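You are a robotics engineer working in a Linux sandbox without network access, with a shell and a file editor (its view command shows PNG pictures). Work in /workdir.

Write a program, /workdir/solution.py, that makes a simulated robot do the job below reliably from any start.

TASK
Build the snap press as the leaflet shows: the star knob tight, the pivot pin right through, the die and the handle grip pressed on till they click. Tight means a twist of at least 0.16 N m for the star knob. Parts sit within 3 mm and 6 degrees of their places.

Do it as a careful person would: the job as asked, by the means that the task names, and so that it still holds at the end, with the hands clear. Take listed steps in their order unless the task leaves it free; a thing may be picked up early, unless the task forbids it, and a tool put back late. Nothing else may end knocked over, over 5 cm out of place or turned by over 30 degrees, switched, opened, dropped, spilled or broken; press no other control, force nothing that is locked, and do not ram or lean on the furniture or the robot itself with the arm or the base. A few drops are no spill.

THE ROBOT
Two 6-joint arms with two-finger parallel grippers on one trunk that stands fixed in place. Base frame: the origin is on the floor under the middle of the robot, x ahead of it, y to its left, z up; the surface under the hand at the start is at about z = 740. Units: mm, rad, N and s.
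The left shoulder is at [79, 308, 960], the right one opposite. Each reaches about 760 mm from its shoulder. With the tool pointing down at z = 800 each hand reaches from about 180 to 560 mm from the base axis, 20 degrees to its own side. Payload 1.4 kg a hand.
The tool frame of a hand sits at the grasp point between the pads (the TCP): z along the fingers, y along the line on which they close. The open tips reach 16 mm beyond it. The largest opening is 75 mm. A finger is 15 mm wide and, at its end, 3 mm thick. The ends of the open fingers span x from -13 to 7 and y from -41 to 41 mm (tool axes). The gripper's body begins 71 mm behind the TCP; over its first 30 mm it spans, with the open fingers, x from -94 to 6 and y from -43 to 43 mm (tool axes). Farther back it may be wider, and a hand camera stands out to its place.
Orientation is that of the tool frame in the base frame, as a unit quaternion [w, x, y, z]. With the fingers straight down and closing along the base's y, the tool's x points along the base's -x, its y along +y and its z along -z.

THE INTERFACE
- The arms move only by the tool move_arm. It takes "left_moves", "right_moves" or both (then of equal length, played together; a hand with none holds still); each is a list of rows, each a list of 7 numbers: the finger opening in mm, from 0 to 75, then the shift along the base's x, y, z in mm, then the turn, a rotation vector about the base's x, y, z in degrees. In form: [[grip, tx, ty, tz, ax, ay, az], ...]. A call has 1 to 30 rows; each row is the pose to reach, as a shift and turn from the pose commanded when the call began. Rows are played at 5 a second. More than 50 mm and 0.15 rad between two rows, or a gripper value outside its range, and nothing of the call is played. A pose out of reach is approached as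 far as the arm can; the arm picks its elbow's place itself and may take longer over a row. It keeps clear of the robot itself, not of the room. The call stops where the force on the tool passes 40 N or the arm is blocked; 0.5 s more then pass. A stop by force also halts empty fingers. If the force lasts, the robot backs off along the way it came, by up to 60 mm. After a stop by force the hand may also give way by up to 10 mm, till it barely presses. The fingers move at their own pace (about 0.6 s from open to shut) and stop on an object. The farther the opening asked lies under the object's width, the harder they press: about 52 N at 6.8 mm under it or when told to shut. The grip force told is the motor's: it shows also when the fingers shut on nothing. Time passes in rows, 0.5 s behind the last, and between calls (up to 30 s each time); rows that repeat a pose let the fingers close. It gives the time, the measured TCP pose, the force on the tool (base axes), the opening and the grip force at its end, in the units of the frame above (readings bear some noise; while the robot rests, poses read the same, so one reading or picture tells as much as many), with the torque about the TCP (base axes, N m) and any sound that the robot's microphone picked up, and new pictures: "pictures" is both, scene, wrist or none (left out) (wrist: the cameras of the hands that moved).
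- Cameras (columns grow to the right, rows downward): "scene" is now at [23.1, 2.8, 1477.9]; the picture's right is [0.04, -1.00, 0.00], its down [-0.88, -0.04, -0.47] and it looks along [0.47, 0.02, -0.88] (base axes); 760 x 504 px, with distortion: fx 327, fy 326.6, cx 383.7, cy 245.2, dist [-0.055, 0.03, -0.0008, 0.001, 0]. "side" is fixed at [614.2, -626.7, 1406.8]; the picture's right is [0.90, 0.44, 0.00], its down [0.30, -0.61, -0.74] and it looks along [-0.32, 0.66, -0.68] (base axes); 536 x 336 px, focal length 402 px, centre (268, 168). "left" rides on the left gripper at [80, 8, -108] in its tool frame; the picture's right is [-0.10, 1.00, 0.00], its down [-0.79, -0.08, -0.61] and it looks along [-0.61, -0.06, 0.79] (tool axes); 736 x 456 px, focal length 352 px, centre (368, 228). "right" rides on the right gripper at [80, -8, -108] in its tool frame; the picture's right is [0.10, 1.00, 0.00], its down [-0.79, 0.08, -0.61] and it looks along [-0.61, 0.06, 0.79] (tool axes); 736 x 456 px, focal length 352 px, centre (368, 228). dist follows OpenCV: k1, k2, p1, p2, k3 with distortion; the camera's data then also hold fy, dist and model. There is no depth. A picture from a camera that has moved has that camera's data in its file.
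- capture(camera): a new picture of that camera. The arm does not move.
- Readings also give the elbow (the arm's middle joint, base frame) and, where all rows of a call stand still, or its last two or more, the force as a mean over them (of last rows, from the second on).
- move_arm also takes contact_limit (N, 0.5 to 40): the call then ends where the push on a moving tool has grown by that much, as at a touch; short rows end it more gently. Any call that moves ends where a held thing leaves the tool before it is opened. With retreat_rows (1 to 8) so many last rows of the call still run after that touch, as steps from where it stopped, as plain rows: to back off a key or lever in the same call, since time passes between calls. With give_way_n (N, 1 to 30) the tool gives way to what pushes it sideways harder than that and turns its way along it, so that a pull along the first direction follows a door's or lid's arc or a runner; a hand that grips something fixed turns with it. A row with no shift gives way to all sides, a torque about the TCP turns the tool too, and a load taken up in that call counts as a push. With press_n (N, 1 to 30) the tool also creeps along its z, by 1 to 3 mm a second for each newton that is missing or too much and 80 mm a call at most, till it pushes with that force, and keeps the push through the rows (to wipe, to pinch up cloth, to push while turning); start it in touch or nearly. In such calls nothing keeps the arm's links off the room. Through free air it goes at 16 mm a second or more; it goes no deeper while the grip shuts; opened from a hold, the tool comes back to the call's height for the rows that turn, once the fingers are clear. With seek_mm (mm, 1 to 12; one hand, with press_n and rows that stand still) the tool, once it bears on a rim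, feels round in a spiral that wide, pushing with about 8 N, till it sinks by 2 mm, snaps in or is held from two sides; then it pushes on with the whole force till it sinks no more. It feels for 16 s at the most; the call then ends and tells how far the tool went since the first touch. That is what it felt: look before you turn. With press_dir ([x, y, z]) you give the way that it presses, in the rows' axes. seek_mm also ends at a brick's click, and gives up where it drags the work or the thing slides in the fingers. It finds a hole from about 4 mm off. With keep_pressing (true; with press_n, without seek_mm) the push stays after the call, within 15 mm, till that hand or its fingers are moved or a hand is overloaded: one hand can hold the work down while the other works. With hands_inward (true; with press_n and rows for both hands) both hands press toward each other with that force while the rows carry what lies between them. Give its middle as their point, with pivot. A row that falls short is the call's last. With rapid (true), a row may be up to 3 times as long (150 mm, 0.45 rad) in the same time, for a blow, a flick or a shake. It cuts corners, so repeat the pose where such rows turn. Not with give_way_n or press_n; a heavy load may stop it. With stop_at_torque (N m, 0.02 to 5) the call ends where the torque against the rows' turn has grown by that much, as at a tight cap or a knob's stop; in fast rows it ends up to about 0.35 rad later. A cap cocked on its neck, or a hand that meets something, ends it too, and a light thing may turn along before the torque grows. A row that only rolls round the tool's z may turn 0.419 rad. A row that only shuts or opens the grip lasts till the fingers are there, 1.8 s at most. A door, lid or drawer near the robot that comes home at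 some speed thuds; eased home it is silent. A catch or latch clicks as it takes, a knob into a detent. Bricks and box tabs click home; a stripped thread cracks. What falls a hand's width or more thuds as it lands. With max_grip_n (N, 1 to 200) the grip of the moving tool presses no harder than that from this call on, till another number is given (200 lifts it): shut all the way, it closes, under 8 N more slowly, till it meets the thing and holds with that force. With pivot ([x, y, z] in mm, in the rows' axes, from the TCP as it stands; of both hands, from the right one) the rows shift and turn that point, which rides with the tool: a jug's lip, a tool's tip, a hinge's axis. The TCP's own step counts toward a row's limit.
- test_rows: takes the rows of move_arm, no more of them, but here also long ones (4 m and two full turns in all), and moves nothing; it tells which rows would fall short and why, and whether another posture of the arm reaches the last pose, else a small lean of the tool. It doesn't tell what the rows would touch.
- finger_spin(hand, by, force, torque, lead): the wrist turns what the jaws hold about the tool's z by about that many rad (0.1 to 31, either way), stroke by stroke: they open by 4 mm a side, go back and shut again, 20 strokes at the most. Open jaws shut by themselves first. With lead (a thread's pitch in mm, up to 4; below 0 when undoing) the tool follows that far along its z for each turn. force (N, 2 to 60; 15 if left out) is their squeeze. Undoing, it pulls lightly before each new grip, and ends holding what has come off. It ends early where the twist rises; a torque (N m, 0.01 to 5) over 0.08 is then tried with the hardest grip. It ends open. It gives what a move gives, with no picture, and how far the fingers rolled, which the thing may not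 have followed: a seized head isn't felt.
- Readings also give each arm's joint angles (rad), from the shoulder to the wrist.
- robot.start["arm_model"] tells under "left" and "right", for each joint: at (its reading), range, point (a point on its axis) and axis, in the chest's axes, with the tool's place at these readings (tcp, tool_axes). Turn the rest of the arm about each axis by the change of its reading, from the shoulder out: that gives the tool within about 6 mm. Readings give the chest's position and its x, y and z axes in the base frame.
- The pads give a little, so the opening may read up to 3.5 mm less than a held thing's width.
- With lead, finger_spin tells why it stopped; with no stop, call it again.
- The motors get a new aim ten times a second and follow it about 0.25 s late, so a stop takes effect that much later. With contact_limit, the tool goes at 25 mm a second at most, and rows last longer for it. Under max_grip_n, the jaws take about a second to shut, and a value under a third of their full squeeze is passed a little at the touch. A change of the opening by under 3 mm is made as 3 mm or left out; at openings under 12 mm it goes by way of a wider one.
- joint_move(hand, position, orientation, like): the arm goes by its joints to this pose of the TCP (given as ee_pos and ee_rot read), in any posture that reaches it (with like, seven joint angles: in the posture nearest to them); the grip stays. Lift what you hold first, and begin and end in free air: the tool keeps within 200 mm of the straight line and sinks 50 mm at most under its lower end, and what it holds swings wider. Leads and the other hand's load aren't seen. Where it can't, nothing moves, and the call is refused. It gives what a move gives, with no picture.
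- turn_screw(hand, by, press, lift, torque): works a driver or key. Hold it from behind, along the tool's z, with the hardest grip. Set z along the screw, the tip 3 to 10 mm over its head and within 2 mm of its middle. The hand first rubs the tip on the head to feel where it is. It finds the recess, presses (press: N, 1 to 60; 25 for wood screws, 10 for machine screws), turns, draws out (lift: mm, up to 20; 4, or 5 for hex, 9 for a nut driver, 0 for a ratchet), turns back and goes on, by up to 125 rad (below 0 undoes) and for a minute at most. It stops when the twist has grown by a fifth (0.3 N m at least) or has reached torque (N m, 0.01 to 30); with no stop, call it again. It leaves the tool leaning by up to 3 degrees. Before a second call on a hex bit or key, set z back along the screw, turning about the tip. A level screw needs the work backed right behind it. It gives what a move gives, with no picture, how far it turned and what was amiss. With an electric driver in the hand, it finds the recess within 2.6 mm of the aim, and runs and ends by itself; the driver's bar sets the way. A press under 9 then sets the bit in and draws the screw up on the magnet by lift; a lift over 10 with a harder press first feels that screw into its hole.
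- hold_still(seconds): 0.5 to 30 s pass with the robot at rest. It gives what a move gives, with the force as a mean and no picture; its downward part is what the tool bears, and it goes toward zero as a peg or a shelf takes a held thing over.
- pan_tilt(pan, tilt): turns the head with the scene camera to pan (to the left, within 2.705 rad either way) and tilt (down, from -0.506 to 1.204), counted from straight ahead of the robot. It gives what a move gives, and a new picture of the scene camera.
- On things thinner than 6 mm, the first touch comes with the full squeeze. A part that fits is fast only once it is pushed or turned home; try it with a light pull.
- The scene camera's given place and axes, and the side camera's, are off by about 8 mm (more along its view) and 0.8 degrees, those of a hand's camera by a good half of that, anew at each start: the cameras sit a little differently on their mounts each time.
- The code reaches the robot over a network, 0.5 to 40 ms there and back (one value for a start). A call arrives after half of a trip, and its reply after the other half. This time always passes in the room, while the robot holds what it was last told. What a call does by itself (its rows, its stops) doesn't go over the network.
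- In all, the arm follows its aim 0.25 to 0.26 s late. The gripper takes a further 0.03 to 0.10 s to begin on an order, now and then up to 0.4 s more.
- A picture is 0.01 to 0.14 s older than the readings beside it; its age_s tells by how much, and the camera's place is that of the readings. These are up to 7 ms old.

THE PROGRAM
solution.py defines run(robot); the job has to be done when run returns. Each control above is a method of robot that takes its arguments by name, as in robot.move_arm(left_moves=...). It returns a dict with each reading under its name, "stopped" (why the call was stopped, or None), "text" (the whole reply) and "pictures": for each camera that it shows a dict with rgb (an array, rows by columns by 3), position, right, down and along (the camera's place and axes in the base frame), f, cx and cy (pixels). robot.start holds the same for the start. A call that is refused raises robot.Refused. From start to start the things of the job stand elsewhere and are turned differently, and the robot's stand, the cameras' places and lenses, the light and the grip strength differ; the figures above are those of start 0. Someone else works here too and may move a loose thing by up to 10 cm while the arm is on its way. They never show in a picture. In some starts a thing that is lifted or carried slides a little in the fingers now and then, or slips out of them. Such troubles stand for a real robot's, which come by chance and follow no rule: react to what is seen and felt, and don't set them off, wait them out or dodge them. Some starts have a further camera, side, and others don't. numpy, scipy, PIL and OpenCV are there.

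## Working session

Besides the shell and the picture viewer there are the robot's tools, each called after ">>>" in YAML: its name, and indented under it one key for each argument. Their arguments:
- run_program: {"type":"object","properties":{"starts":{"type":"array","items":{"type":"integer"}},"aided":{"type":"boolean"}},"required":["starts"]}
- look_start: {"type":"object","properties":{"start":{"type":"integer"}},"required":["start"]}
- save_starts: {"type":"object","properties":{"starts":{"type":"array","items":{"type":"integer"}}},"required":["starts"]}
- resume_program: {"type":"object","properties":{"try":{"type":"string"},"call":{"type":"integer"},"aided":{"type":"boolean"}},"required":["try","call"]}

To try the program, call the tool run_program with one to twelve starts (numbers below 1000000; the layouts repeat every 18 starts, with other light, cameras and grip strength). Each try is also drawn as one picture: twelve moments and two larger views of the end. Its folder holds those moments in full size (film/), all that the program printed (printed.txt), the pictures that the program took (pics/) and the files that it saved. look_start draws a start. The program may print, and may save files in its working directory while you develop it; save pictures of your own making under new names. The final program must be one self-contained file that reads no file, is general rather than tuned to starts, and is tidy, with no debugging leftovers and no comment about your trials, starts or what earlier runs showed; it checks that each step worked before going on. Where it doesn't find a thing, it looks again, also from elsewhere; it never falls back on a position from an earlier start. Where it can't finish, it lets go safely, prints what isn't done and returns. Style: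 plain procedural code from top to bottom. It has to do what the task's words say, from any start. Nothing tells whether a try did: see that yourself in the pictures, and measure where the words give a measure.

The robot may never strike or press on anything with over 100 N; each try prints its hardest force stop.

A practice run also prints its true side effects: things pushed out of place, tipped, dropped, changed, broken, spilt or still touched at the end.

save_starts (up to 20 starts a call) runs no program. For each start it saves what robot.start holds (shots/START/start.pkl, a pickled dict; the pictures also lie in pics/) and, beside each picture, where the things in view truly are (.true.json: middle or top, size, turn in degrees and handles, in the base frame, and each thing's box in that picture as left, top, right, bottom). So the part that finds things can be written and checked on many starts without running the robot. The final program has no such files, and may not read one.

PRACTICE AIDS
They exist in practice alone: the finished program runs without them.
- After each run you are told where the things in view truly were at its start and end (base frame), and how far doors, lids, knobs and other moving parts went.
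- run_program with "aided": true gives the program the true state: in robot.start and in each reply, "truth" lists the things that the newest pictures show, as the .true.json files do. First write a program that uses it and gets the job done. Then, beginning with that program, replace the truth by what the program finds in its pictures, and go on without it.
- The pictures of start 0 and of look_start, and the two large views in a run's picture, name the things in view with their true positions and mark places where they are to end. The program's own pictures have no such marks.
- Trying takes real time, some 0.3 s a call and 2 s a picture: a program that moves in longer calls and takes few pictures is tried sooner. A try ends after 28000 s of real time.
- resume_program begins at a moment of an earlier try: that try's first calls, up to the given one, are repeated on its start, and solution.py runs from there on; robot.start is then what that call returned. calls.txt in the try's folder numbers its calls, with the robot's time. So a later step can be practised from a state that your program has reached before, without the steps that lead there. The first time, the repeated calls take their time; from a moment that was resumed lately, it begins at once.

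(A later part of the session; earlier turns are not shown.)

```bash
cd /workdir; cat src/d_arm.py src/e_plan.py src/f_move.py src/g_calib.py
```

```text
# ------------------------------------------------------------------ the arms' geometry

SIDE = {'left': 1, 'right': -1}
OTHER = {'left': 'right', 'right': 'left'}
DOWN = ry(180)
LINKS = [(2, shift(0, 0, 0)), (1, shift(20, 0, 0)), (1, shift(0, 0, 264)),
         (1, shift(245, 0, 60)), (0, shift(0, 0, -74)), (2, shift(0, 0, 0))]
UPPER, FORE, CROOK = 264, math.hypot(245, 60), math.atan2(245, 60)
FLANGE = shift(-44, 0, -166.3) @ DOWN
LOW = np.array([-2.5, -1.536, -1.536, -3.107, -1.536, -2.059])
HIGH = np.array([2.5, 2.059, 1.483, -.035, 1.536, 2.059])
MIDDLE = np.array([0, .3, .1, -.6, 0, 0])
MASSES = [(1, (0, 0, 132), 1.2), (2, (122, 0, 30), .9), (3, (0, 0, 0), .4), (4, (0, 0, 0), .35),
          (6, (-44, 0, -90), .7)]

# What is calibrated for each arm, and how far off each figure may be at first.
FOOT, TOOL, OFFSET, SCALE, SAG, SLACK = (slice(k, k + 6) for k in range(0, 36, 6))
DOUBT = np.r_[[20] * 3, [.02] * 3, [6] * 3, [.015] * 3, [.045] * 6, [.008] * 6,
              [1e-5, .002, .004, .005, .005, 1e-5], [.0015] * 6]
USUAL = np.zeros(36)
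USUAL[SAG] = 0, .001, .004, .005, .005, 0


def chain(q):
    """Frames of the six links and the tool, seen from the arm's foot."""
    q = np.asarray(q, float)
    T, frames = np.eye(4), []
    for k, (axis, link) in enumerate(LINKS):
        T = T @ link @ spin(axis, q[..., k])
        frames.append(T)
    return np.stack(frames + [T @ FLANGE], -3)


def unchain(T):
    """Joint angles for tool poses seen from the arm's foot, and their room to the limits."""
    wrist = (T @ inv(FLANGE))[..., :3, 3]
    yaw = np.arctan2(wrist[..., 1], wrist[..., 0])
    M = spin(2, -yaw) @ T @ DOWN
    pitch = np.arctan2(M[..., 0, 2], M[..., 2, 2])
    x = np.hypot(wrist[..., 0], wrist[..., 1]) + 74 * np.sin(pitch) - 20
    z = wrist[..., 2] + 74 * np.cos(pitch)
    span = np.hypot(x, z)
    bend = np.arccos(np.clip((span ** 2 - UPPER ** 2 - FORE ** 2) / (2 * UPPER * FORE), -1, 1))
    shoulder = np.arctan2(x, z) - np.arctan2(FORE * np.sin(bend), UPPER + FORE * np.cos(bend))
    elbow = bend - CROOK
    q = np.stack([yaw, shoulder, elbow, pitch - shoulder - elbow,
                  -np.arcsin(np.clip(M[..., 1, 2], -1, 1)), np.arctan2(M[..., 1, 0], M[..., 1, 1])], -1)
    return q, np.minimum(joint_room(q), (UPPER + FORE - span) / 100)


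def joint_room(q):
    return np.minimum(q - LOW, HIGH - q).min(-1)


def screws(frames):
    """How the tool shifts and turns for each joint's turn: six columns in the frames' axes."""
    axes = np.array([frames[k, :3, axis] for k, (axis, _) in enumerate(LINKS)])
    return np.c_[np.cross(axes, frames[6, :3, 3] - frames[:6, :3, 3]), axes].T


def weight_torques(q, load):
    """The torques in N m with which the arm's weight, and a load (its place in the tool and its mass), pull on the joints."""
    frames = chain(q)
    axes = screws(frames)[3:].T
    torque = np.zeros(6)
    for link, centre, mass in MASSES + [(6, load[:3], load[3])]:
        lever = apply(frames[link], centre) - frames[:6, :3, 3]
        torque += (np.arange(6) <= link) * np.sum(np.cross(lever, -UP * mass * .00981) * axes, 1)
    return torque


def error_terms(q, way, load):
    """What each joint's offset, scale, sag and slack are multiplied by."""
    return np.array([np.ones(6), q - MIDDLE, weight_torques(q, load), way])


def joint_error(arm, q, way=np.zeros(6), load=NO_LOAD):
    """How far the joints truly stand from their readings q."""
    return np.sum(arm['model'][OFFSET.start:].reshape(4, 6) * error_terms(q, way, load), 0)


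def foot(arm):
    return state['site'] @ arm['foot'] @ step(arm['model'][FOOT])


def frames_at(arm, q):
    """Link and tool frames in the work frame, for true joint angles."""
    frames = foot(arm) @ chain(q)
    frames[..., 6, :, :] = frames[..., 6, :, :] @ step(arm['model'][TOOL])
    return frames


def tool_at(arm, q):
    return frames_at(arm, q)[..., 6, :, :]


def joints_for(arm, T):
    """True joint angles for tool poses in the work frame, and their room to the limits."""
    q, room = unchain(inv(foot(arm)) @ T @ inv(step(arm['model'][TOOL])))
    read = q - arm['model'][OFFSET]
    span = np.sqrt(UPPER ** 2 + FORE ** 2 + 2 * UPPER * FORE * np.cos(read[..., 2] + CROOK))
    return q, np.minimum(np.minimum(room, joint_room(read)), (UPPER + FORE - span) / 100)


def read_joints(reply, hand):
    """A hand's joint readings in the convention of chain(), sharpened by its position reading."""
    s, r = SIDE[hand], reply[hand + '_joint angles']
    q = np.array([-s * r[0], r[1], r[3] - math.pi / 2, r[4] - math.pi / 2, s * (r[5] - math.pi / 2), s * r[6]])
    frames = shift(60, 300 * s, 960) @ chain(q)
    J = screws(frames)[:3]
    miss = reply[hand + '_ee_pos'] - frames[6, :3, 3]
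    return q + J.T @ np.linalg.solve(J @ J.T + np.eye(3) * 300 ** 2, miss)


# ------------------------------------------------------------------ keeping clear

def block(x0, x1, y0, y1, z0, z1):
    return build(solid(slab(x0, x1, y0, y1, z0, z1), 'none'))


def finger_balls():
    """Balls that fill the finger on the +y side, for a closed hand."""
    balls = []
    for z in (13.2, 8, 2, -5, -13, -23, -35, -48, -70):
        front, back, outer = (np.interp(-z, -FINGER[:, 0], FINGER[:, k]) for k in (1, 2, 3))
        r = max(outer / 2, 1.6)
        count = min(4, int((front - back) / 7) + 2)
        balls += [(x, r, z, r) for x in np.linspace(back + r, front + 1 - r, count)]
    return np.array(balls)


FINGER_BALLS = finger_balls()
HAND_BALLS = np.array([(x, y, -80, 17) for x in (-81, -56, -31, -7) for y in (-34, -11, 11, 34)]
                      + [(-44, 0, z, 34) for z in (-110, -135, -160)] + [(-85, 0, -105, 22)]
                      + [(x, 0, -128, 11) for x in (0, 20, 40, 60)] + [(87, 0, -118, 26)], float)
LINK_BALLS = {3: [(0, 0, 0, 46), (0, 0, -74, 40), (62, 0, -70, 44)],
              2: [(x, 0, 60, 46) for x in (0, 60, 120, 180)],
              1: [(0, 0, z, 50) for z in (264, 210, 140, 70, 0)]}
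STAND = block(-300, 100, -300, 300, -130, -65)
POLE = block(-90, 30, -50, 50, 890, 1600)
FAR = 40.


def balls_at(arm, q, opening, held=None):
    """Centres and radii of the balls that stand for an arm, for rows of joint angles (and of openings)."""
    frames = frames_at(arm, np.atleast_2d(q))
    groups = [(6, FINGER_BALLS), (6, FINGER_BALLS * [1, -1, 1, 1]), (6, HAND_BALLS)]
    if held:
        skin = apply(held['T'], MODELS[held['name']]['skin'])
        groups.append((6, np.c_[skin, np.zeros(len(skin))]))
    groups += [(link, np.array(balls, float)) for link, balls in LINK_BALLS.items()]
    centres = [placed(frames[:, link], balls[:, :3]) for link, balls in groups]
    apart = frames[:, None, 6, :3, 1] * np.reshape(opening, (-1, 1, 1)) / 2
    centres[:2] = centres[0] + apart, centres[1] - apart
    return np.concatenate(centres, 1), np.concatenate([balls[:, 3] for _, balls in groups])


def distance_to(world, points, radii=0.):
    """How far balls are from the nearest solid of the world, up to FAR."""
    flat, radii = points.reshape(-1, 3), np.broadcast_to(radii, points.shape[:-1]).ravel()
    best, reach = np.full(len(flat), FAR), radii + FAR
    for model, T in world:
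        corners = apply(T, model['V'])
        low, high = corners.min(0), corners.max(0)
        near = np.nonzero(flat[:, 2] < high[2] + reach)[0]
        for k in (1, 0):
            near = near[np.abs(flat[near, k] - (low[k] + high[k]) / 2) < (high[k] - low[k]) / 2 + reach[near]]
        local = apply(inv(T), flat[near])
        for solid_ in model['solids']:
            corner = solid_['corner']
            x, y, z = (np.abs(local - solid_['middle'])[:, solid_['order']] - solid_['half'] + [corner, corner, 0]).T
            side = np.hypot(np.maximum(x, 0), np.maximum(y, 0)) + np.minimum(np.maximum(x, y), 0) - corner
            away = np.hypot(np.maximum(side, 0), np.maximum(z, 0)) + np.minimum(np.maximum(side, z), 0)
            best[near] = np.minimum(best[near], away - radii[near])
    return best.reshape(points.shape[:-1])


def surroundings(*without):
    """Everything that an arm must not touch, as models with their poses."""
    things = [(MODELS[name], T) for name, T in state['things'].items() if name not in without]
    robot = [(STAND, foot(arm)) for arm in state['arms'].values()] + [(POLE, state['site'])]
    return things + robot + list(state['fixtures'].values())


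def clearance(arm, q, world, opening=None, held=None, alone=False, beside=None):
    """The least gap between an arm and the world, itself and (unless alone) the other arm."""
    centres, radii = balls_at(arm, q, arm['opening'] if opening is None else opening, held)
    least = distance_to(world, centres[:, :-3], radii[:-3]).min(1)
    hand = np.nonzero(radii > 10)[0][:-sum(map(len, LINK_BALLS.values()))]
    pairs = [(hand, centres[:, -3:], radii[-3:] - 15)]
    if not alone:
        other = partner_of(arm)
        theirs, sizes = balls_at(other, other['q'] if beside is None else beside, other['width'])
        near = (sizes > 4) & (norm(theirs[0, :, None] - centres[:, -11]).min(1) < 400)
        pairs.append((np.nonzero(radii > 4)[0], theirs[:, near], sizes[near] + 15))
    for mine, theirs, sizes in pairs:
        if len(sizes):
            a = centres[:, mine]
            square = np.sum(a * a, -1)[..., None] + np.sum(theirs ** 2, -1)[:, None] - 2 * a @ np.swapaxes(theirs, 1, 2)
            least = np.minimum(least, (np.sqrt(np.maximum(square, 0)) - radii[mine, None] - sizes).min((1, 2)))
    return least


LEVERAGE = np.array([600, 600, 450, 260, 190, 130])


def travel(a, b):
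    """About how far any point of an arm goes between two sets of joint angles."""
    return norm((a - b) * LEVERAGE)


def find_path(arm, goal, world, margin):
    """Joint angles that lead clear of everything from where the arm is to goal, or None."""
    def gaps(q):
        return clearance(arm, q, world, held=arm['held'])
    ends = np.array([arm['q'], goal])
    end_gaps = gaps(ends)

    def free(a, b):
        q = np.linspace(a, b, int(travel(a, b) / 12) + 2)
        wanted = np.min([g - 1.5 + .12 * travel(q, e) for e, g in zip(ends, end_gaps)], 0)
        return np.all(gaps(q) >= np.minimum(wanted, margin))
    if free(*ends):
        return list(ends)
    nodes = [ends]
    for T in tool_at(arm, ends):
        inward = unit((foot(arm)[:3, 3] - T[:3, 3]) * [1, 1, 0])
        q, room = joints_for(arm, np.array([pose(None, UP * up + inward * back) @ T for up, back in
                                            zip(*grid([30, 70, 120, 180, 240], [0, 40, 100]))]))
        nodes.append(q[room > .02])
    nodes.append(np.linspace(*ends, 7)[rng.integers(0, 7, 90)] + rng.normal(0, .3, (90, 6)) - [0, .25, 0, 0, 0, 0])
    nodes.append(np.linspace(*ends, 3)[rng.integers(0, 3, 20)] * [1, 0, 0, 0, 0, 1] + [0, -.1, -.1, -.3, 0, 0])
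    extra = np.vstack(nodes[1:])
    extra = extra[joint_room(extra - arm['model'][OFFSET]) > .03]
    nodes = np.vstack([ends, extra[gaps(extra) > margin]])
    length = travel(nodes[:, None], nodes) + 60
    tried = set()
    for _ in range(150):
        cost, before = dijkstra(length, indices=0, return_predecessors=True)
        if cost[1] > 1e5:
            break
        route = [1]
        while route[0]:
            route.insert(0, before[route[0]])
        for a, b in zip(route, route[1:]):
            if (a, b) not in tried and not free(nodes[a], nodes[b]):
                length[a, b] = length[b, a] = 1e6
                break
            tried.add((a, b))
        else:
            return list(nodes[route])
    return None


# ------------------------------------------------------------------ moving

STIFFNESS = np.array([80, 80, 80, 10, 10, 10.])


class Setback(Exception):
    """Something did not go as planned; the step may be tried again."""


def partner_of(arm):
    return state['arms'][OTHER[arm['hand']]]


def take_readings(reply):
    """Notes where both arms are after a call, and whether something has clicked."""
    state['clicked'] |= any(line.startswith('heard') and ('snap' in line or 'click' in line)
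                            for line in reply.get('text', '').splitlines())
    for hand, arm in state['arms'].items():
        read = read_joints(reply, hand)
        arm['way'] = np.clip(arm['way'] + (read - arm.get('read', read)) / .004, -1, 1)
        arm['read'], arm['width'] = read, float(reply[hand + '_grip_width'])
        arm['force'] = state['site'][:3, :3] @ reply[hand + '_contact_force']
        arm['moment'] = state['site'][:3, :3] @ reply[hand + '_moment']
        place_arm(arm)


def place_arm(arm):
    arm['q'] = arm['read'] + joint_error(arm, arm['read'], arm['way'], arm['load'])
    arm['T'] = tool_at(arm, arm['q'])
    if arm['held']:
        state['things'][arm['held']['name']] = arm['T'] @ arm['held']['T']


def droop(arm, q):
    """How far the soft joints give under the weight of what the hand holds."""
    return (weight_torques(q, arm['load']) - weight_torques(q, NO_LOAD)) / STIFFNESS


def aim_for(arm, q):
    """What the joints have to be told, to stand truly at q."""
    return q - joint_error(arm, q - arm['model'][OFFSET], load=arm['load']) - droop(arm, q)


def rows_for(arm, aims, opening):
    start = arm['foot'] @ chain(arm['aim'])[6]
    return [np.r_[opening, T[:3, 3] - start[:3, 3], np.degrees(rotvec(T[:3, :3] @ start[:3, :3].T))].tolist()
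            for T in arm['foot'] @ chain(aims)[:, 6]]


def play(arm, aims, other_aim=None, **options):
    """Commands joint readings, one after the other, while the other arm may go to an aim of its own."""
    other = partner_of(arm)
    for first in range(0, len(aims), 30):
        parts = [(arm, np.array(aims[first:first + 30]))]
        if other_aim is not None:
            parts.append((other, np.linspace(other['aim'], other_aim, len(parts[0][1]) + 1)[1:]))
        moves = {each['hand'] + '_moves': rows_for(each, part, each['opening']) for each, part in parts}
        reply = state['robot'].move_arm(**moves, **options)
        take_readings(reply)
        fell_short = reply['stopped'] or 'out of reach' in reply['text']
        for each, part in parts:
            each['aim'] = each['read'] if fell_short else part[-1]
        trace(arm, moves, reply)  #DBG
        if arm['held'] and arm['width'] < arm['held']['width'] - 6:
            name = arm['held']['name']
            arm.update(held=None, load=NO_LOAD)
            lose(name)
            raise Setback('the %s has slipped from the fingers' % name)
        if fell_short:
            break
    return reply


def rows_between(a, b, pace):
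    """Joint angles from a to b, near enough to each other for one row each."""
    T = chain(np.linspace(a, b, 21))[:, 6]
    moved = norm(np.diff(T[:, :3, 3], axis=0)).max() * 20
    turned = norm(rotvec(T[1:, :3, :3] @ np.swapaxes(T[:-1, :3, :3], 1, 2))).max() * 20
    return list(np.linspace(a, b, int(max(moved / pace, turned / min(.135, pace / 150))) + 2)[1:])


def move_to(arm, q, margin=15, **options):
    """Takes an arm through free air to the true joint angles q."""
    world = surroundings(arm['held'] and arm['held']['name'])
    path = find_path(arm, q, world, margin) or find_path(arm, q, world, margin / 2)
    if path is None:
        raise Setback('no free way for the %s arm' % arm['hand'])
    corners, aims = [arm['aim']] + [aim_for(arm, q) for q in path[1:]], []
    for a, b in zip(corners, corners[1:]):
        rows = rows_between(a, b, 30 if arm['held'] else 42)
        aims += [(a + rows[0]) / 2] + rows[:-1] + [(b + ([a] + rows)[-2]) / 2, b]
    reply = play(arm, aims + aims[-1:], **options)
    if reply['stopped']:
        raise Setback('the %s arm was stopped: %s' % (arm['hand'], reply['stopped']))
    return reply


def commanded(arm):
    """The pose that the tool has been told to take."""
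    q = arm['q']
    for _ in range(3):
        q = q + arm['aim'] - aim_for(arm, q)
    return tool_at(arm, q)


def follow(arm, poses, **options):
    """Commands the tool through poses, one row each."""
    q, room = joints_for(arm, np.array(poses))
    if room.min() < -.02:
        raise Setback('the %s arm does not reach far enough' % arm['hand'])
    return play(arm, [aim_for(arm, angles) for angles in q], **options)


def glide(arm, T, pace=10, **options):
    """Commands the tool along a straight line to pose T."""
    start = commanded(arm)
    way = gap(start, T)
    rows = int(max(norm(way[:3]) / pace, norm(way[3:]) / .1)) + 1
    return follow(arm, [start @ step(way * k / rows) for k in range(1, rows + 1)], **options)


def settle(arm, T, within=1.):
    """Makes up for what the soft joints leave between the tool and pose T; gives up where it bears on something."""
    for _ in range(5):
        miss = gap(arm['T'], T)
        if norm(miss[:3]) < within and norm(miss[3:]) < within * .01:
            return
        glide(arm, commanded(arm) @ step(.8 * miss))
        if norm(gap(arm['T'], commanded(arm))[:3]) > 13:
            note('bears', arm['hand'], six(gap(T, arm['T'])), arm['force'])  #DBG
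            glide(arm, arm['T'])
            return


def approach(arm, T, within):
    """Takes the tool straight to pose T, and makes sure that nothing has held it up."""
    if norm(gap(arm['T'], T)[:3]) > 4:
        glide(arm, commanded(arm) @ inv(arm['T']) @ T)
    settle(arm, T, within)
    if norm(gap(arm['T'], T)[:3]) > 6:
        raise Setback('something is in the way of the %s hand' % arm['hand'])


def set_opening(arm, opening, **options):
    arm['opening'] = float(opening)
    return play(arm, [arm['aim']] * 2, **options)


def attempt(action, *arguments):
    """Does a step and tells whether it worked."""
    try:
        action(*arguments)
        return True
    except (Setback, state['robot'].Refused) as setback:
        print('Setback:', setback)
        note('SETBACK', setback, keep('setback'))  #DBG
        return False


def park(arm):
    """Takes an arm out of the way; if the other arm hems it in, that one goes first."""
    def withdraw(which):
        q = np.array([.75 * SIDE[which['hand']], -.2, .25, -.25, 0, 0])
        if travel(which['q'], q) > 60:
            move_to(which, q)
    if not attempt(withdraw, arm):
        withdraw(partner_of(arm))
        withdraw(arm)


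def pushing(arm, T, force, point):
    """What the joints have to be told, to push with a force at a point while the tool stands at pose T."""
    q = joints_for(arm, T)[0]
    frames = frames_at(arm, q)
    wrench = np.r_[force, np.cross(point - frames[6, :3, 3], force)] / 1000
    return aim_for(arm, q) + screws(frames).T @ wrench / STIFFNESS


def bear(arm, poses, force, point, **options):
    """Commands the tool through poses while it pushes with a force at a point."""
    aims = [arm['aim']]
    for T in poses:
        aims += rows_between(aims[-1], pushing(arm, T, force, point), 20)
    return play(arm, aims[1:], **options)


# ------------------------------------------------------------------ calibrating the arms on the press

POSTURE_SLACK = spread(.4, .1)
RIGID = spread(.05, .02)


def nominal_mount(hand):
    s = SIDE[hand]
    along, right = unit([-.61, -.06 * s, .79]), np.array([-.0985 * s, .995, 0])
    right = unit(right - along * (along @ right))
    return pose(np.array([right, np.cross(along, right), along]).T, (80, 8 * s, -108))


def new_view(rgb, f, centre, **more):
    return dict(rgb=rgb, f=float(f), centre=np.array(centre, float) - .5, **more)


def arms_as_balls(*hands):
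    return [balls_at(arm, arm['q'], arm['opening']) for arm in map(state['arms'].get, hands)]


def take_view(arm):
    """A picture of a hand's camera, with all that is needed to tell where it was taken."""
    picture, other = state['robot'].capture(camera=arm['hand'])['pictures'][arm['hand']], partner_of(arm)
    return new_view(picture['rgb'], picture['f'], (picture['cx'], picture['cy']), hand=arm['hand'],
                    read=arm['read'], way=arm['way'], load=arm['load'], width=min(arm['width'], 75),
                    arms=arms_as_balls(other['hand']), partner=(round(other['width']), other['T']))


def camera_of(view):
    """A view's camera pose by its arm's calibration, and how that pose depends on the calibration."""
    arm = state['arms'][view['hand']]
    terms = error_terms(view['read'], view['way'], view['load'])
    frames = chain(view['read'] + np.sum(arm['model'][OFFSET.start:].reshape(4, 6) * terms, 0))
    eye = step(arm['model'][TOOL]) @ arm['mount']
    to_tool = adjoint(inv(eye)) @ adjoint(pose(frames[6, :3, :3].T))
    by_joint = to_tool @ screws(frames)
    J = np.hstack([adjoint(inv(frames[6] @ eye)), adjoint(inv(arm['mount']))] + [by_joint * row for row in terms])
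    return foot(arm) @ frames[6] @ eye, J


def camera_doubt(view):
    J = camera_of(view)[1]
    return J @ state['arms'][view['hand']]['doubt'] @ J.T + POSTURE_SLACK


def fingers_in(view, camera):
    """The hand's own fingers as a thing that stands in its picture."""
    return fingers(round(view['width'])), camera @ inv(state['arms'][view['hand']]['mount'])


def world_shot(view, *without, slack=POSTURE_SLACK * 2, camera=None):
    """A view made ready for fitting a thing in the work frame."""
    others = [(MODELS[name], T) for name, T in state['things'].items() if name not in without]
    if 'hand' not in view:
        return shot(view, view['camera'], spread(2, .25), others)
    camera = camera_of(view)[0] if camera is None else camera
    width, T = view['partner']
    return shot(view, camera, slack, others + [fingers_in(view, camera), (fingers(width), T)])


def find_mount(arm, views):
    """Finds where the camera sits on the hand from the fingers in its pictures."""
    nominal = nominal_mount(arm['hand'])
    carry = adjoint(nominal)
    doubt = carry @ spread(5, .4) @ carry.T
    shots = [shot(view, nominal, RIGID) for view in views]
    tries = [fit(fingers(75), shift(0, y, z), doubt, shots[:2], WIDE, np.eye(4)) for y in (-5, 0, 5) for z in (-5, 0, 5)]
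    found = fit(fingers(75), max(tries, key=lambda t: t['score'])['T'], doubt, shots, NEAR, np.eye(4))
    note('mount', arm['hand'], found['score'], gap(nominal, inv(found['T']) @ nominal))  #DBG
    arm['mount'] = inv(found['T']) @ nominal


def sight_press(view):
    """Measures a view's camera pose on the press, and notes it for the calibration if it is sound."""
    picture, doubt = world_shot(view, 'base', 'board', slack=RIGID), camera_doubt(view)
    camera = inv(picture['look'])
    unsure = math.sqrt(np.trace(doubt[3:5, 3:5]) + np.trace(doubt[:2, :2]) / 250 ** 2)
    starts = [np.eye(4)]
    if unsure > .025:
        turns = grid(*[np.arange(-3, 4) * .055] * 2)
        starts = [camera @ step([0, 0, 0, a, b, 0]) @ picture['look']
                  for a, b in zip(*turns) if math.hypot(a, b) < 2.5 * unsure]
    doubt = adjoint(camera) @ doubt @ adjoint(camera).T * 2
    rounds = WIDE if unsure > .008 else NEAR
    tries = [fit(MODELS['press'], T, doubt, [picture], rounds[:2], np.eye(4)) for T in starts]
    found = fit(MODELS['press'], max(tries, key=merit)['T'], doubt, [picture], FINE, np.eye(4))
    note('sight', view['hand'], round(unsure / DEG, 2), round(found['score'], 2), found['count'])  #DBG
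    if found['score'] < .4 or found['count'] < (150 if unsure > .025 else 40):
        return False
    seen = found['each'][0]
    carry = adjoint(inv(seen['T']))
    H, g = carry.T @ seen['H'] @ carry, -carry.T @ seen['g']
    share = np.linalg.inv(np.eye(6) + H @ POSTURE_SLACK)
    view['sighting'] = inv(picture['look'] @ found['T']), share @ H, share @ g
    return True


def merit(found):
    return found['score'] * found['count'] ** .25


def calibrate(arm):
    """Fits an arm's errors to all its sightings of the press; those that disagree count less."""
    for turn in range(4):
        H = np.diag(DOUBT ** -2.)
        g = H @ (USUAL - arm['model'])
        for view in arm['sightings']:
            (camera, J), (seen, A, b) = camera_of(view), view['sighting']
            b = b - A @ gap(seen, camera)
            view['misfit'] = b @ np.linalg.solve(A + np.linalg.inv(spread(50, 10)), b)
            weight = 1 / (1 + view['misfit'] / 25) if turn else 1
            H, g = H + weight * J.T @ A @ J, g + weight * J.T @ b
        arm['doubt'] = np.linalg.inv(H)
        arm['model'] = arm['model'] + arm['doubt'] @ g
    place_arm(arm)


def learn_from(view):
    """Improves the arm's calibration with a new view, if the press shows in it."""
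    if sight_press(view):
        arm = state['arms'][view['hand']]
        arm['sightings'].append({key: view[key] for key in ('hand', 'read', 'way', 'load', 'sighting')})
        calibrate(arm)
    return view
```

```bash
cd /workdir; cat src/h_find.py src/i_parts.py
```

```text
# ------------------------------------------------------------------ finding things

CELLS = np.array(grid(np.arange(-270, 300, 30), np.arange(-480, 481, 30), [0., 70.])).T


def smoothed(view, sigma=.8):
    return cv2.GaussianBlur(view['rgb'].astype(np.float32), (0, 0), sigma)


def edge_maps(view):
    """For eight directions: how clear an edge across that direction lies at or beside each pixel."""
    if 'edges' not in view:
        image = smoothed(view, .7)
        slopes = [cv2.Sobel(image, -1, *d, scale=.22) for d in ((1, 0), (0, 1))]
        x, y = [s * math.sqrt(3) + s.mean(2, keepdims=True) * (1 - math.sqrt(3)) for s in slopes]
        level = (12 + .12 * cv2.dilate(image.mean(2), np.ones((5, 5), np.uint8))) ** 2
        straight, slanted = np.mean(x * x - y * y, 2) / level, np.mean(2 * x * y, 2) / level
        strength, maps = np.hypot(straight, slanted), []
        for a in np.arange(8) * np.pi / 4:
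            lined_up = ramp((straight * math.cos(a) + slanted * math.sin(a)) / (strength + 1e-6), .3, .85)
            maps.append(cv2.dilate(lined_up * strength / (strength + .25), np.ones((3, 3), np.uint8)))
        view['edges'] = (np.array(maps) * 255).astype(np.uint8)
    return view['edges']


def paint_map(view, paint):
    if paint not in view:
        image = smoothed(view)
        score = paint_score(image, paint)
        if paint in ('black', 'hole'):
            score = score * ramp(image.mean(2) / np.median(image.mean(2)), 1, .55)
        view[paint] = (score * 255).astype(np.uint8)
    return view[paint]


def match(model, T, shots, offsets):
    """How well a model's outline suits the pictures at pose T shifted by each of the offsets."""
    total, count = np.zeros(len(offsets)), 0
    for picture in shots:
        view, here = picture['view'], picture['look'] @ T
        points = outline(view, model, here, picture['others'], 4)
        middle, size = apply(here, model['middle']), np.array(view['rgb'].shape[1::-1])
        moved = np.round(project(view, middle + offsets @ picture['look'][:3, :3].T) - project(view, middle)).astype(int)

        def sample(image, uv, layer=0):
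            uv = np.round(uv).astype(int)
            index = (layer * size[1] + uv[:, 1]) * size[0] + uv[:, 0]
            return image.take(index + (moved[:, 1:] * size[0] + moved[:, :1]), mode='clip') * np.float32(1 / 255)
        for paint in np.unique(points['paint']):
            keep = (points['paint'] == paint) & ~points['faint']
            uv, normal, name = points['uv'][keep], points['normal'][keep], PAINTS[paint]
            layer = np.round(np.arctan2(normal[:, 1], normal[:, 0]) * 8 / np.pi).astype(int) % 8
            gate = sample(paint_map(view, name), uv - 2.5 * normal)
            if name in ('green', 'red', 'brass', 'black', 'board', 'paper'):
                gate = gate * (1 - .8 * sample(paint_map(view, name), uv + 3 * normal))
            total += np.sum(sample(edge_maps(view), uv, layer) * gate, 1)
            count += len(uv)
    return total / (count + 6)


def square(reach, spacing):
    return np.array(grid(*[np.arange(-reach, reach + .1, spacing)] * 2, [0])).T


def peaks(score, apart, most):
    """Rows and columns of a map's highest local maxima, the highest first."""
    rows, columns = np.nonzero((score >= cv2.dilate(score, np.ones((apart, apart), np.uint8))) & (score > .02))
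    return [(rows[k], columns[k]) for k in np.argsort(-score[rows, columns])[:most]]


def scene_view(pan, tilt):
    """An undistorted picture of the scene camera."""
    reply = state['robot'].pan_tilt(pan=pan, tilt=tilt)
    picture = reply['pictures']['scene']
    f, cx, cy = picture['f'], picture['cx'], picture['cy']
    lens = np.array([[f, 0, cx - .5], [0, picture.get('fy', f), cy - .5], [0, 0, 1]])
    ideal = np.array([[f, 0, cx - .5], [0, f, cy - .5], [0, 0, 1]])
    rgb = cv2.undistort(picture['rgb'], lens, np.array(picture.get('dist', np.zeros(5)), float), None, ideal)
    axes = Rotation.from_matrix(np.array([picture['right'], picture['down'], picture['along']]).T).as_matrix()
    return new_view(rgb, f, (cx, cy), camera=state['site'] @ pose(axes, picture['position']), arms=arms_as_balls(*SIDE))


def locate_press(view):
    """The press's pose in a scene view, or None."""
    picture, model, guesses = shot(view, view['camera'], RIGID), MODELS['press'], []
    green = cv2.GaussianBlur(paint_map(view, 'green').astype(np.float32) / 255, (0, 0), 9)
    offsets = square(72, 4)
    for row, column in peaks(green, 31, 5):
        ray = view['camera'][:3, :3] @ np.r_[((column, row) - view['centre']) / view['f'], 1]
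        spot = (view['camera'][:3, 3] - ray * (view['camera'][2, 3] - 15) / ray[2]) * [1, 1, 0]
        for yaw in range(0, 360, 6):
            score = match(model, pose(None, spot) @ rz(yaw), [picture], offsets)
            guesses.append((score.max(), pose(None, spot + offsets[score.argmax()]) @ rz(yaw)))
    guesses.sort(key=lambda guess: -guess[0])
    tries = [fit(model, T, spread((20, 20, 15), (1, 1, 5)), [picture], WIDE) for _, T in guesses[:12]]
    found = max(tries, key=merit, default=None)
    note('press', np.array([g[0] for g in guesses[:5]]), np.array([t['score'] for t in tries]), found['count'])  #DBG
    return found['T'] if found and found['score'] > .4 else None


def find_press():
    """Looks for the press with the scene camera and ties the work frame to it."""
    for pan, tilt in ((.05, 1.02), (.4, .95), (-.35, .95), (0, .75), (0, 1.2)):
        view = scene_view(pan, tilt)
        T = locate_press(view)
        if T is not None:
            level = pose(None, T[:3, 3]) @ spin(2, math.atan2(T[1, 0], T[0, 0]))
            state['site'] = inv(level) @ state['site']
            for arm in state['arms'].values():
                place_arm(arm)
            view.update(camera=inv(T) @ view['camera'], arms=arms_as_balls(*SIDE))
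            state['things'].update(base=np.eye(4), board=np.eye(4))
            state['gaze'] = pan, tilt, view['camera']
            state['fixtures']['board'] = block(*BOARD, TABLE_Z, 0), np.eye(4)
            return view
    raise Setback('the press was not found')


def facing(azimuth, lean, bank=0):
    """Tool orientations: fingers down, leaning forward and to the side, turned to an azimuth."""
    return rz(azimuth) @ ry(-np.asarray(lean)) @ rx(bank) @ DOWN


def bearing(arm, point):
    towards = np.asarray(point) - foot(arm)[:3, 3]
    return np.degrees(np.arctan2(towards[..., 1], towards[..., 0]))


def viewing_poses(arm, points, orientations, distances, aside=0.):
    """Tool poses that show each point at its distance in the clear upper part of the picture."""
    T = orientations.copy()
    sight = unit(np.c_[np.broadcast_to(aside, len(T)), np.full(len(T), -.3), np.ones(len(T))])
    seen = apply(arm['mount'], sight * np.reshape(distances, (-1, 1)))
    T[:, :3, 3] = points - (T[:, :3, :3] @ seen[..., None])[..., 0]
    return T


def clear_of_fingers(arm, X):
    """Whether points in the camera's frame show in the picture and not behind the open fingers."""
    uv = X[..., :2] / np.maximum(X[..., 2:], 1e-3)
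    between = (np.abs(uv[..., 0]) < .17) & (uv[..., 1] < .3)
    return (X[..., 2] > 60) & (np.abs(uv[..., 0]) < .98) & (uv[..., 1] > -.6) & ((uv[..., 1] < -.12) | between)


def plan_survey(arm, need, count):
    """Chooses views that together show the cells of the table, and the press for calibrating."""
    n = 1500
    points = CELLS[rng.choice(len(CELLS), n, p=need / need.sum())]
    points[:n // 4] = rng.normal(0, 40, (n // 4, 3))
    turned = facing(bearing(arm, points) + rng.uniform(-70, 70, n), rng.uniform(-20, 40, n), rng.uniform(-20, 20, n))
    T = viewing_poses(arm, points, turned, rng.uniform(280, 460, n))
    q, room = joints_for(arm, T)
    q, T = q[room > .12], T[room > .12]
    free = clearance(arm, q, surroundings()) > 35
    q, looks = q[free], inv(T[free] @ arm['mount'])

    def worth(points):
        X = placed(looks, points)
        return clear_of_fingers(arm, X) * ramp(norm(X), 620, 330)
    shows, press = worth(CELLS), worth(MODELS['press']['skin']).mean(1)
    chosen, novel = [int(np.argmax(press + .1 * shows.mean(1)))], np.ones(len(q))
    while len(chosen) < count:
        need *= 1 - .6 * shows[chosen[-1]]
        novel *= ramp(norm(q - q[chosen[-1]]), 0, 1.1)
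        gain = shows @ need
        chosen.append(int(np.argmax((gain / gain.max() + .5 * press) * novel ** .5)))
    route = chosen[:1]
    while len(route) < count:
        route.append(min(set(chosen) - set(route), key=lambda k: travel(q[k], q[route[-1]])))
    return T[free][route]


def sweep(arm, need, count):
    """Takes a hand's camera over the table, and gives its views."""
    views = []
    set_opening(arm, 75)
    for T in plan_survey(arm, need * ramp(CELLS[:, 1] * SIDE[arm['hand']], -200, 0), count):
        try:
            move_to(arm, joints_for(arm, T)[0], margin=30)
            views.append(learn_from(take_view(arm)))
        except Setback as setback:
            print(setback)
    park(arm)
    return views


def survey():
    """Takes both hand cameras over the table. Calibrates the arms and gives the views."""
    need, views = 1 / (1 + off_board(CELLS) / 100), []
    for hand, arm in state['arms'].items():
        mine = sweep(arm, need, 13)
        find_mount(arm, mine)
        calibrate(arm)
        for _ in range(2):
            arm['sightings'] = [view for view in mine if sight_press(view)]
            calibrate(arm)
        note('misfit', np.array([v['misfit'] for v in arm['sightings']]))  #DBG
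        if len(arm['sightings']) < 4:
            raise Setback('the %s arm could not be calibrated' % hand)
        views += mine
    return views


def set_up(robot):
    state.update(robot=robot, arms={}, things={}, fixtures={}, last_seen={}, clicked=False, site=shift(0, 0, TABLE_Z - 740))
    state['fixtures']['table'] = block(-2000, 2000, -2000, 2000, -60, TABLE_Z), np.eye(4)
    for hand, side in SIDE.items():
        state['arms'][hand] = dict(hand=hand, foot=shift(60, 300 * side, 960), model=USUAL.copy(), doubt=np.diag(DOUBT ** 2),
                                   mount=nominal_mount(hand), sightings=[], way=np.zeros(6), held=None, load=NO_LOAD, opening=75.)
    take_readings(robot.start)
    for arm in state['arms'].values():
        arm['aim'] = arm['read']


# ------------------------------------------------------------------ finding the parts

def cover(view, items, grow=0):
    """The pixels that models cover; their poses are given in the camera's frame."""
    mask = np.zeros(view['rgb'].shape[:2], np.uint8)
    for model, T in items:
        for solid_ in model['solids']:
            X = apply(T, solid_['V'])
            front, back = X[X[:, 2] > 20], X[X[:, 2] <= 20]
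            if len(front):
                t = (20 - back[:, None, 2:]) / (front[:, 2:] - back[:, None, 2:])
                X = np.vstack([front, (back[:, None] * (1 - t) + front * t).reshape(-1, 3)])
                cv2.fillConvexPoly(mask, cv2.convexHull((project(view, X) * 4).astype(np.int32)), 1, shift=2)
    return cv2.dilate(mask, np.ones((2 * grow + 1,) * 2, np.uint8)) > 0


def other_arm_in(picture):
    """The pixels that the other arm covers."""
    view = picture['view']
    mask = np.zeros(view['rgb'].shape[:2], np.uint8)
    for centres, radii in view['arms']:
        X = apply(picture['look'], centres[0])
        for point, radius in zip(X[X[:, 2] > 50], radii[X[:, 2] > 50]):
            size = (radius + 4) * view['f'] * norm(point) / point[2] ** 2
            cv2.circle(mask, project(view, point).astype(int).tolist(), int(size), 1, -1)
    return mask > 0


def contrast_map(picture):
    """How each pixel differs from the board or table round it: at all, and in brightness."""
    view, look = picture['view'], picture['look']
    if 'contrast' not in view:
        image = smoothed(view) + 8
        known = cover(view, picture['others'], 2)
        top, rim = [cover(view, [(block(*BOARD, z, 0), look)]) for z in (-.1, TABLE_Z)]
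        grey, colour = np.full(known.shape, 9, np.float32), np.full(known.shape, 9, np.float32)
        for ground in (top, ~rim):
            # Black and white squares in place of what is not ground leave the median as it is.
            checks = (np.indices(known[1::3, 1::3].shape).sum(0) % 2 * 255).astype(np.uint8)
            small = np.where((ground & ~known)[1::3, 1::3, None], np.minimum(image[1::3, 1::3], 255), checks[..., None])
            usual = cv2.resize(cv2.medianBlur(small.astype(np.uint8), 33), known.shape[::-1]).astype(np.float32)
            change = np.log(np.minimum(image, 255) / np.maximum(usual, 8))
            level = change.mean(2)
            tint = np.sqrt(np.mean((change - level[..., None]) ** 2, 2))
            near = cv2.dilate(ground.astype(np.uint8), np.ones((5, 5), np.uint8)).astype(bool) | (rim & ~top)
            better = near & (np.hypot(level, 5 * tint) < np.hypot(grey, 5 * colour))
            grey[better], colour[better] = level[better], tint[better]
        view['contrast'] = np.array([ramp(np.hypot(grey, 5 * colour), .15, .45), ramp(grey, .1, -.4)], np.float16)
    return view['contrast']


def cue_map(picture, paint):
    """How much each pixel looks like a part of this paint."""
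    view = picture['view']
    if ('cue', paint) not in view:
        cue = paint_score(smoothed(view), paint)
        if paint not in ('green', 'red'):
            contrast, dark = contrast_map(picture)
            cue = cue * contrast * (.4 + .6 * dark if paint == 'black' else 1)
        view['cue', paint] = (cv2.morphologyEx(cue, cv2.MORPH_CLOSE, np.ones((5, 5), np.uint8)) * 255).astype(np.uint8)
    return view['cue', paint]


def cue_at(pictures, paint, points):
    """How much the pictures agree that there is something of this paint at each point."""
    total, weight = np.zeros(len(points)), np.full(len(points), .4)
    for picture in pictures:
        view = picture['view']
        if 'hidden' not in picture:
            picture['hidden'] = cover(view, picture['others'], 1) | other_arm_in(picture)
        X = apply(picture['look'], points)
        shown = np.nonzero(in_picture(view, X))[0]
        column, row = project(view, X[shown]).round().astype(int).T
        worth = ~picture['hidden'][row, column] * np.minimum(400 / X[shown, 2], 1) ** 2
        total[shown] += worth * cue_map(picture, paint)[row, column] / 255
        weight[shown] += worth
    return total / weight


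def within(points, bounds):
    return np.all((points[..., :2] > bounds[::2]) & (points[..., :2] < bounds[1::2]), -1)


def ground_under(points):
    on_plate = within(apply(inv(state['things']['base']), points), PLATE)
    return np.select([on_plate, within(points, BOARD)], [PLATE_Z, 0.], TABLE_Z)


def off_board(points):
    return norm(points[..., :2] - np.clip(points[..., :2], BOARD[::2], BOARD[1::2]))


def likely_spots(name, pictures, most):
    """Places on the table where the pictures show something with a part's paint."""
    x, y = np.arange(-280, 340, 4.), np.arange(-540, 541, 4.)
    cells, spots = np.array(grid(x, y, [0.])).T, []
    for height in (13, 84) if name == 'ram' else (13,):
        cells[:, 2] = ground_under(cells) + height
        cue = cue_at(pictures, PARTS[name]['paint'], cells) * (distance_to(surroundings(name), cells) > 4)
        cue = cv2.GaussianBlur(cue.reshape(len(x), len(y)) ** 2, (0, 0), 1.5)
        spots += [cells[row * len(y) + column] * [1, 1, 0] for row, column in peaks(cue, 11, most)]
    return [spot + UP * (PLATE_Z - TABLE_Z / 2) * (ground_under(spot) > 0) for spot in spots]


@functools.lru_cache(None)
def probes(name):
    """Points inside a part, and points just outside it."""
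    V = MODELS[name]['V']
    points = np.random.default_rng(0).uniform(V.min(0) - 10, V.max(0) + 10, (6000, 3))
    away = distance_to([(MODELS[name], np.eye(4))], points)
    return points[away < -1][:60], points[(away > 5) & (away < 9)][:60]


def likely_poses(name, pictures, spot):
    """For each way in which a part can rest, the poses near a spot that best fill what shows there."""
    model, (inside, outside) = MODELS[name], probes(name)
    radius = norm(model['V'] - model['middle']).max()
    reach, size = int(radius * .6 / 4) + 2, int(radius * 1.6 / 4) + 7
    across, heights = np.arange(-size, size + 1) * 4., np.arange(-16, 2 * radius + 12, 4.)
    voxels = np.array(grid(spot[0] + across, spot[1] + across, spot[2] + heights)).T
    volume = (cue_at(pictures, PARTS[name]['paint'], voxels) ** 2).astype(np.float32)
    strides = np.array([len(across) * len(heights), len(heights), 1])
    offsets = square(reach, 1).astype(int)
    leans = np.array([np.eye(4), rx(22), rx(-22), ry(22), ry(-22)])
    guesses = []
    for rest in PARTS[name]['rests']:
        yaws = [0] if PARTS[name]['round'] and abs(rest[2, 2]) > .99 else np.arange(0, 360, 10)
        T = (leans[:, None] @ rz(yaws) @ rest @ pose(None, -model['middle'])).reshape(-1, 4, 4)
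        T[:, 2, 3] -= (model['V'] @ T[:, 2, :3].T + T[:, 2, 3]).min(0) - TABLE_Z / 2
        score = np.repeat([1, .93, .93, .93, .93], len(yaws))[:, None]
        filled = []
        for points in (inside, outside):
            cell = (placed(T, points) - [across[0], across[0], -16]) / 4
            filled.append(sum(volume[index[:, None] + offsets @ strides] for index in (cell.round().astype(int) @ strides).T))
        score = score * (filled[0] - .6 * filled[1]) / len(inside)
        for rows in (len(yaws), len(T), len(T)):
            k, j = np.unravel_index(score[:rows].argmax(), score.shape)
            guesses.append((score[k, j], pose(None, spot + 4 * offsets[j]) @ T[k]))
            score[np.einsum('nij,ij->n', T[:, :3, :3], T[k, :3, :3]) > 2.9] = -1
    return guesses


def best_pictures(pictures, point, most):
    """The pictures that show a point best, from differing sides."""
    worth, sides = [], []
    for picture in pictures:
        X = apply(picture['look'], point + np.vstack([np.eye(3), -np.eye(3)]) * 12)
        X = X[in_picture(picture['view'], X)]
        eye = inv(picture['look'])[:3, 3]
        clear = np.ones(len(X), bool)
        for model, T in picture['others']:
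            for solid_ in model['solids']:
                clear &= ray_entry(solid_, inv(T)[:3, 3], X @ T[:3, :3]) > .93
        worth.append(clear.sum() / norm(eye - point))
        sides.append(unit(eye - point))
    worth, chosen = np.array(worth), []
    while len(chosen) < most and worth.max(initial=0) > 0:
        k = worth.argmax()
        chosen.append(pictures[k])
        worth *= .5 + .5 * ramp(angle_between(sides, sides[k]), 0, 40)
        worth[k] = 0
    return chosen


def upright_doubt(name, T, mm, degrees):
    """A covariance for a part's pose, from deviations of its middle along the work frame's axes."""
    carry = adjoint(inv(T) @ pose(None, middle_of(name, T)))
    return carry @ spread(mm, degrees) @ carry.T


def middle_of(name, T):
    return apply(T, MODELS[name]['middle'])


def heights_over_ground(name, T):
    """How far a part is above the board or the base on it, and above the table."""
    points = apply(T, np.vstack([MODELS[name]['V'], MODELS[name]['skin']]))
    ground = ground_under(points)
    return [(points[:, 2] - ground)[over].min(initial=np.inf) for over in (ground >= 0, ground < 0)]


def rests_near(name, T):
    """Poses near T in which a part lies flat or leans on the board's edge, each with its doubt in degrees."""
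    ups, middle = np.array([rest[2, :3] for rest in PARTS[name]['rests']]), middle_of(name, T)
    if PARTS[name]['round']:
        ups[:, :2] = unit(T[2, :2]) * norm(ups[:, :2])[:, None]
    up = ups[angle_between(T[2, :3], ups).argmin()]
    flat = about(middle, swing(T[:3, :3] @ up, UP)) @ T
    poses = [(flat, apply(flat, MODELS[name]['V'])[:, 2].min() - ground_under(apply(flat, LOADS[name][:3])), .4)]
    edge = np.abs(middle[[0, 0, 1, 1]] - BOARD).argmin()
    for angle in np.arange(1, 40):
        leaning = about(middle, [ry(-angle), ry(angle), rx(angle), rx(-angle)][edge]) @ flat
        on_board, on_table = heights_over_ground(name, leaning)
        if on_table <= on_board:
            if on_board - on_table < 2:
                poses.append((leaning, on_table, 2.))
            break
    return [(shift(0, 0, -height) @ P, degrees) for P, height, degrees in poses if abs(height) < 6]


def fit_resting(name, T, pictures, rounds=NEAR):
    """Fits a part that lies about, making use of the ways in which it can rest."""
    def judged(found, likely):
        T = found['T']
        sunk = -distance_to(surroundings(name), apply(T, probes(name)[0])).min()
        likely *= ramp(min(heights_over_ground(name, T)), 25, 9) * ramp(sunk, 6, 2) * ramp(found['count'], 0, 80)
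        likely *= .7 + .3 * ramp(off_board(middle_of(name, T)), 230, 130)
        return dict(found, worth=found['score'] * likely)
    free = fit(MODELS[name], T, upright_doubt(name, T, (8, 8, 4), (8, 8, 10)), pictures, rounds)
    fits = [judged(free, .6 if name == 'spring' else .85)]
    for T, degrees in rests_near(name, free['T']) + rests_near(name, T) * (name == 'spring'):
        doubt = upright_doubt(name, T, (5, 5, .4 + degrees / 4), (degrees, degrees, 10))
        fits.append(judged(fit(MODELS[name], T, doubt, pictures, NEAR[1:]), 1))
    return max(fits, key=lambda found: found['worth'])


def search(name, views):
    """Finds a part in some views; gives the best fit, with its worth, or None."""
    model, pictures = MODELS[name], [world_shot(view, name) for view in views]
    if 'cradle' in PARTS[name]:
        T = PARTS[name]['cradle']
        found = fit(model, T, upright_doubt(name, T, (2, 2, .7), 1.5), best_pictures(pictures, middle_of(name, T), 8))
        note('  cradle', name, found['score'])  #DBG
        if found['score'] > .45:
            return dict(found, worth=found['score'] + .15)
    guesses, offsets = [], np.array(grid(*[np.arange(-14, 15, 2)] * 2, [-4.5, 0, 4.5])).T
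    twin = about((0, 55, 0), rz(180)) if name == 'head' else about(model['middle'], rx(180))
    for spot in likely_spots(name, pictures, 8):
        poses = likely_poses(name, pictures, spot)
        best = max(poses, key=lambda guess: guess[0])
        chosen = best_pictures(pictures, middle_of(name, best[1]), 6)
        for filled, T in poses:
            for turned in [T, T @ twin] * bool(filled > .5 * best[0] > 0):
                score = match(model, turned, chosen, offsets)
                guesses.append((score.max() * filled ** .5, pose(None, offsets[score.argmax()]) @ turned, chosen))
    guesses.sort(key=lambda guess: -guess[0])
    fits, tried = [], []
    for score, T, chosen in guesses:
        crowd = [P for P in tried if norm(middle_of(name, P) - middle_of(name, T)) < 30]
        known = any(angle_between(P[:3, 2], T[:3, 2]) < 5 and angle_between(P[:3, 0], T[:3, 0]) < 5 for P in crowd)
        if len(tried) < 12 and len(crowd) < 6 and not known and score > .55 * guesses[0][0]:
            tried.append(T)
            fits.append(fit_resting(name, T, chosen, WIDE[1:]))
    for f in fits: note('  try', name, middle_of(name, f['T']), f['score'], f['worth'], f['count'], angle_between(UP, f['T'][:3, 2]))  #DBG
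    if not fits:
        return None
    T = max(fits, key=lambda found: found['worth'] * found['count'] ** .2)['T']
    return fit_resting(name, T, best_pictures(pictures, middle_of(name, T), 10))


def lose(name):
    state['last_seen'][name] = middle_of(name, state['things'].pop(name))


def look_round(need, count):
    """Views of the table's cells from the hands that are near them, kept high over whatever lies there."""
    state['fixtures']['unseen'] = block(-300, 2000, -2000, 2000, 0, 100), np.eye(4)
    try:
        for arm in state['arms'].values():
            park(arm)
        aside = np.average(CELLS[:, 1], weights=need)
        return [view for hand, arm in state['arms'].items() if aside * SIDE[hand] > -120 for view in sweep(arm, need, count)]
    finally:
        del state['fixtures']['unseen']


def search_seat(name, views):
    """Finds a part that has been left in or at its seat; gives the best fit, with its worth."""
    model, seat = MODELS[name], seat_of(name)
    pictures = best_pictures([world_shot(view, name) for view in views], middle_of(name, seat), 6)
    offsets = np.array(grid(*[np.arange(-12, 13, 2)] * 2, np.arange(0, SEATS[name]['entry'] + 1, 2))).T @ seat[:3, :3].T
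    score = match(model, seat, pictures, offsets)
    tries = [fit(model, T, upright_doubt(name, T, 3, 4), pictures) for T in (seat, pose(None, offsets[score.argmax()]) @ seat)]
    found = max(tries, key=merit)
    note('  at seat', name, found['score'], found['count'], six(gap(seat, found['T'])))  #DBG
    return dict(found, worth=found['score'] * ramp(found['count'], 0, 60))


def find_again(name):
    """Looks for a part round the place where it was last seen, and then all over the table."""
    last = state['last_seen'].get(name, np.zeros(3))
    away, views = norm((CELLS - last)[:, :2]), []
    by_seat = SEATS[name]['on'] in state['things'] and norm(last - middle_of(name, seat_of(name))) < 110
    for reach, count, enough in ((110, 5, .5), (220, 7, .42), (600, 10, .3)):
        views += look_round(1 / (1 + (away / reach) ** 4), count)
        found = search(name, views)
        if by_seat:
            found = max(filter(None, [found, search_seat(name, views)]), key=lambda each: each['worth'])
        note('again', name, keep('again', views), found and found['worth'], found and middle_of(name, found['T']))  #DBG
        if found and found['worth'] > enough:
            state['things'][name] = found['T']
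            return
    raise Setback('the %s was not found' % name)


def find_leaflet(views):
    """Finds the leaflet that stands behind the board, so that the arms keep off it."""
    model, offsets = MODELS['leaflet'], square(60, 5)
    pictures, guesses = [world_shot(view, 'leaflet') for view in views], []
    for x, y, yaw in zip(*grid([170, 290], np.arange(-240, 241, 120), np.arange(-40, 41, 4))):
        T = shift(x, y, TABLE_Z) @ rz(yaw) @ ry(30)
        score = match(model, T, pictures[:1], offsets)
        guesses.append((score.max(), pose(None, offsets[score.argmax()]) @ T))
    guesses.sort(key=lambda guess: -guess[0])
    tries = [fit(model, T, upright_doubt('leaflet', T, (15, 15, 1), (.2, .2, 4)), pictures, WIDE) for _, T in guesses[:5]]
    found = max(tries, key=merit)
    note('leaflet', np.array([g[0] for g in guesses[:5]]), np.array([t['score'] for t in tries]), found['T'][:3, 3], bearing_of(found['T']))  #DBG
    return found['T'] if found['score'] > .2 else None
def bearing_of(T): return np.degrees(np.arctan2(T[1, 0], T[0, 0]))  #DBG
```

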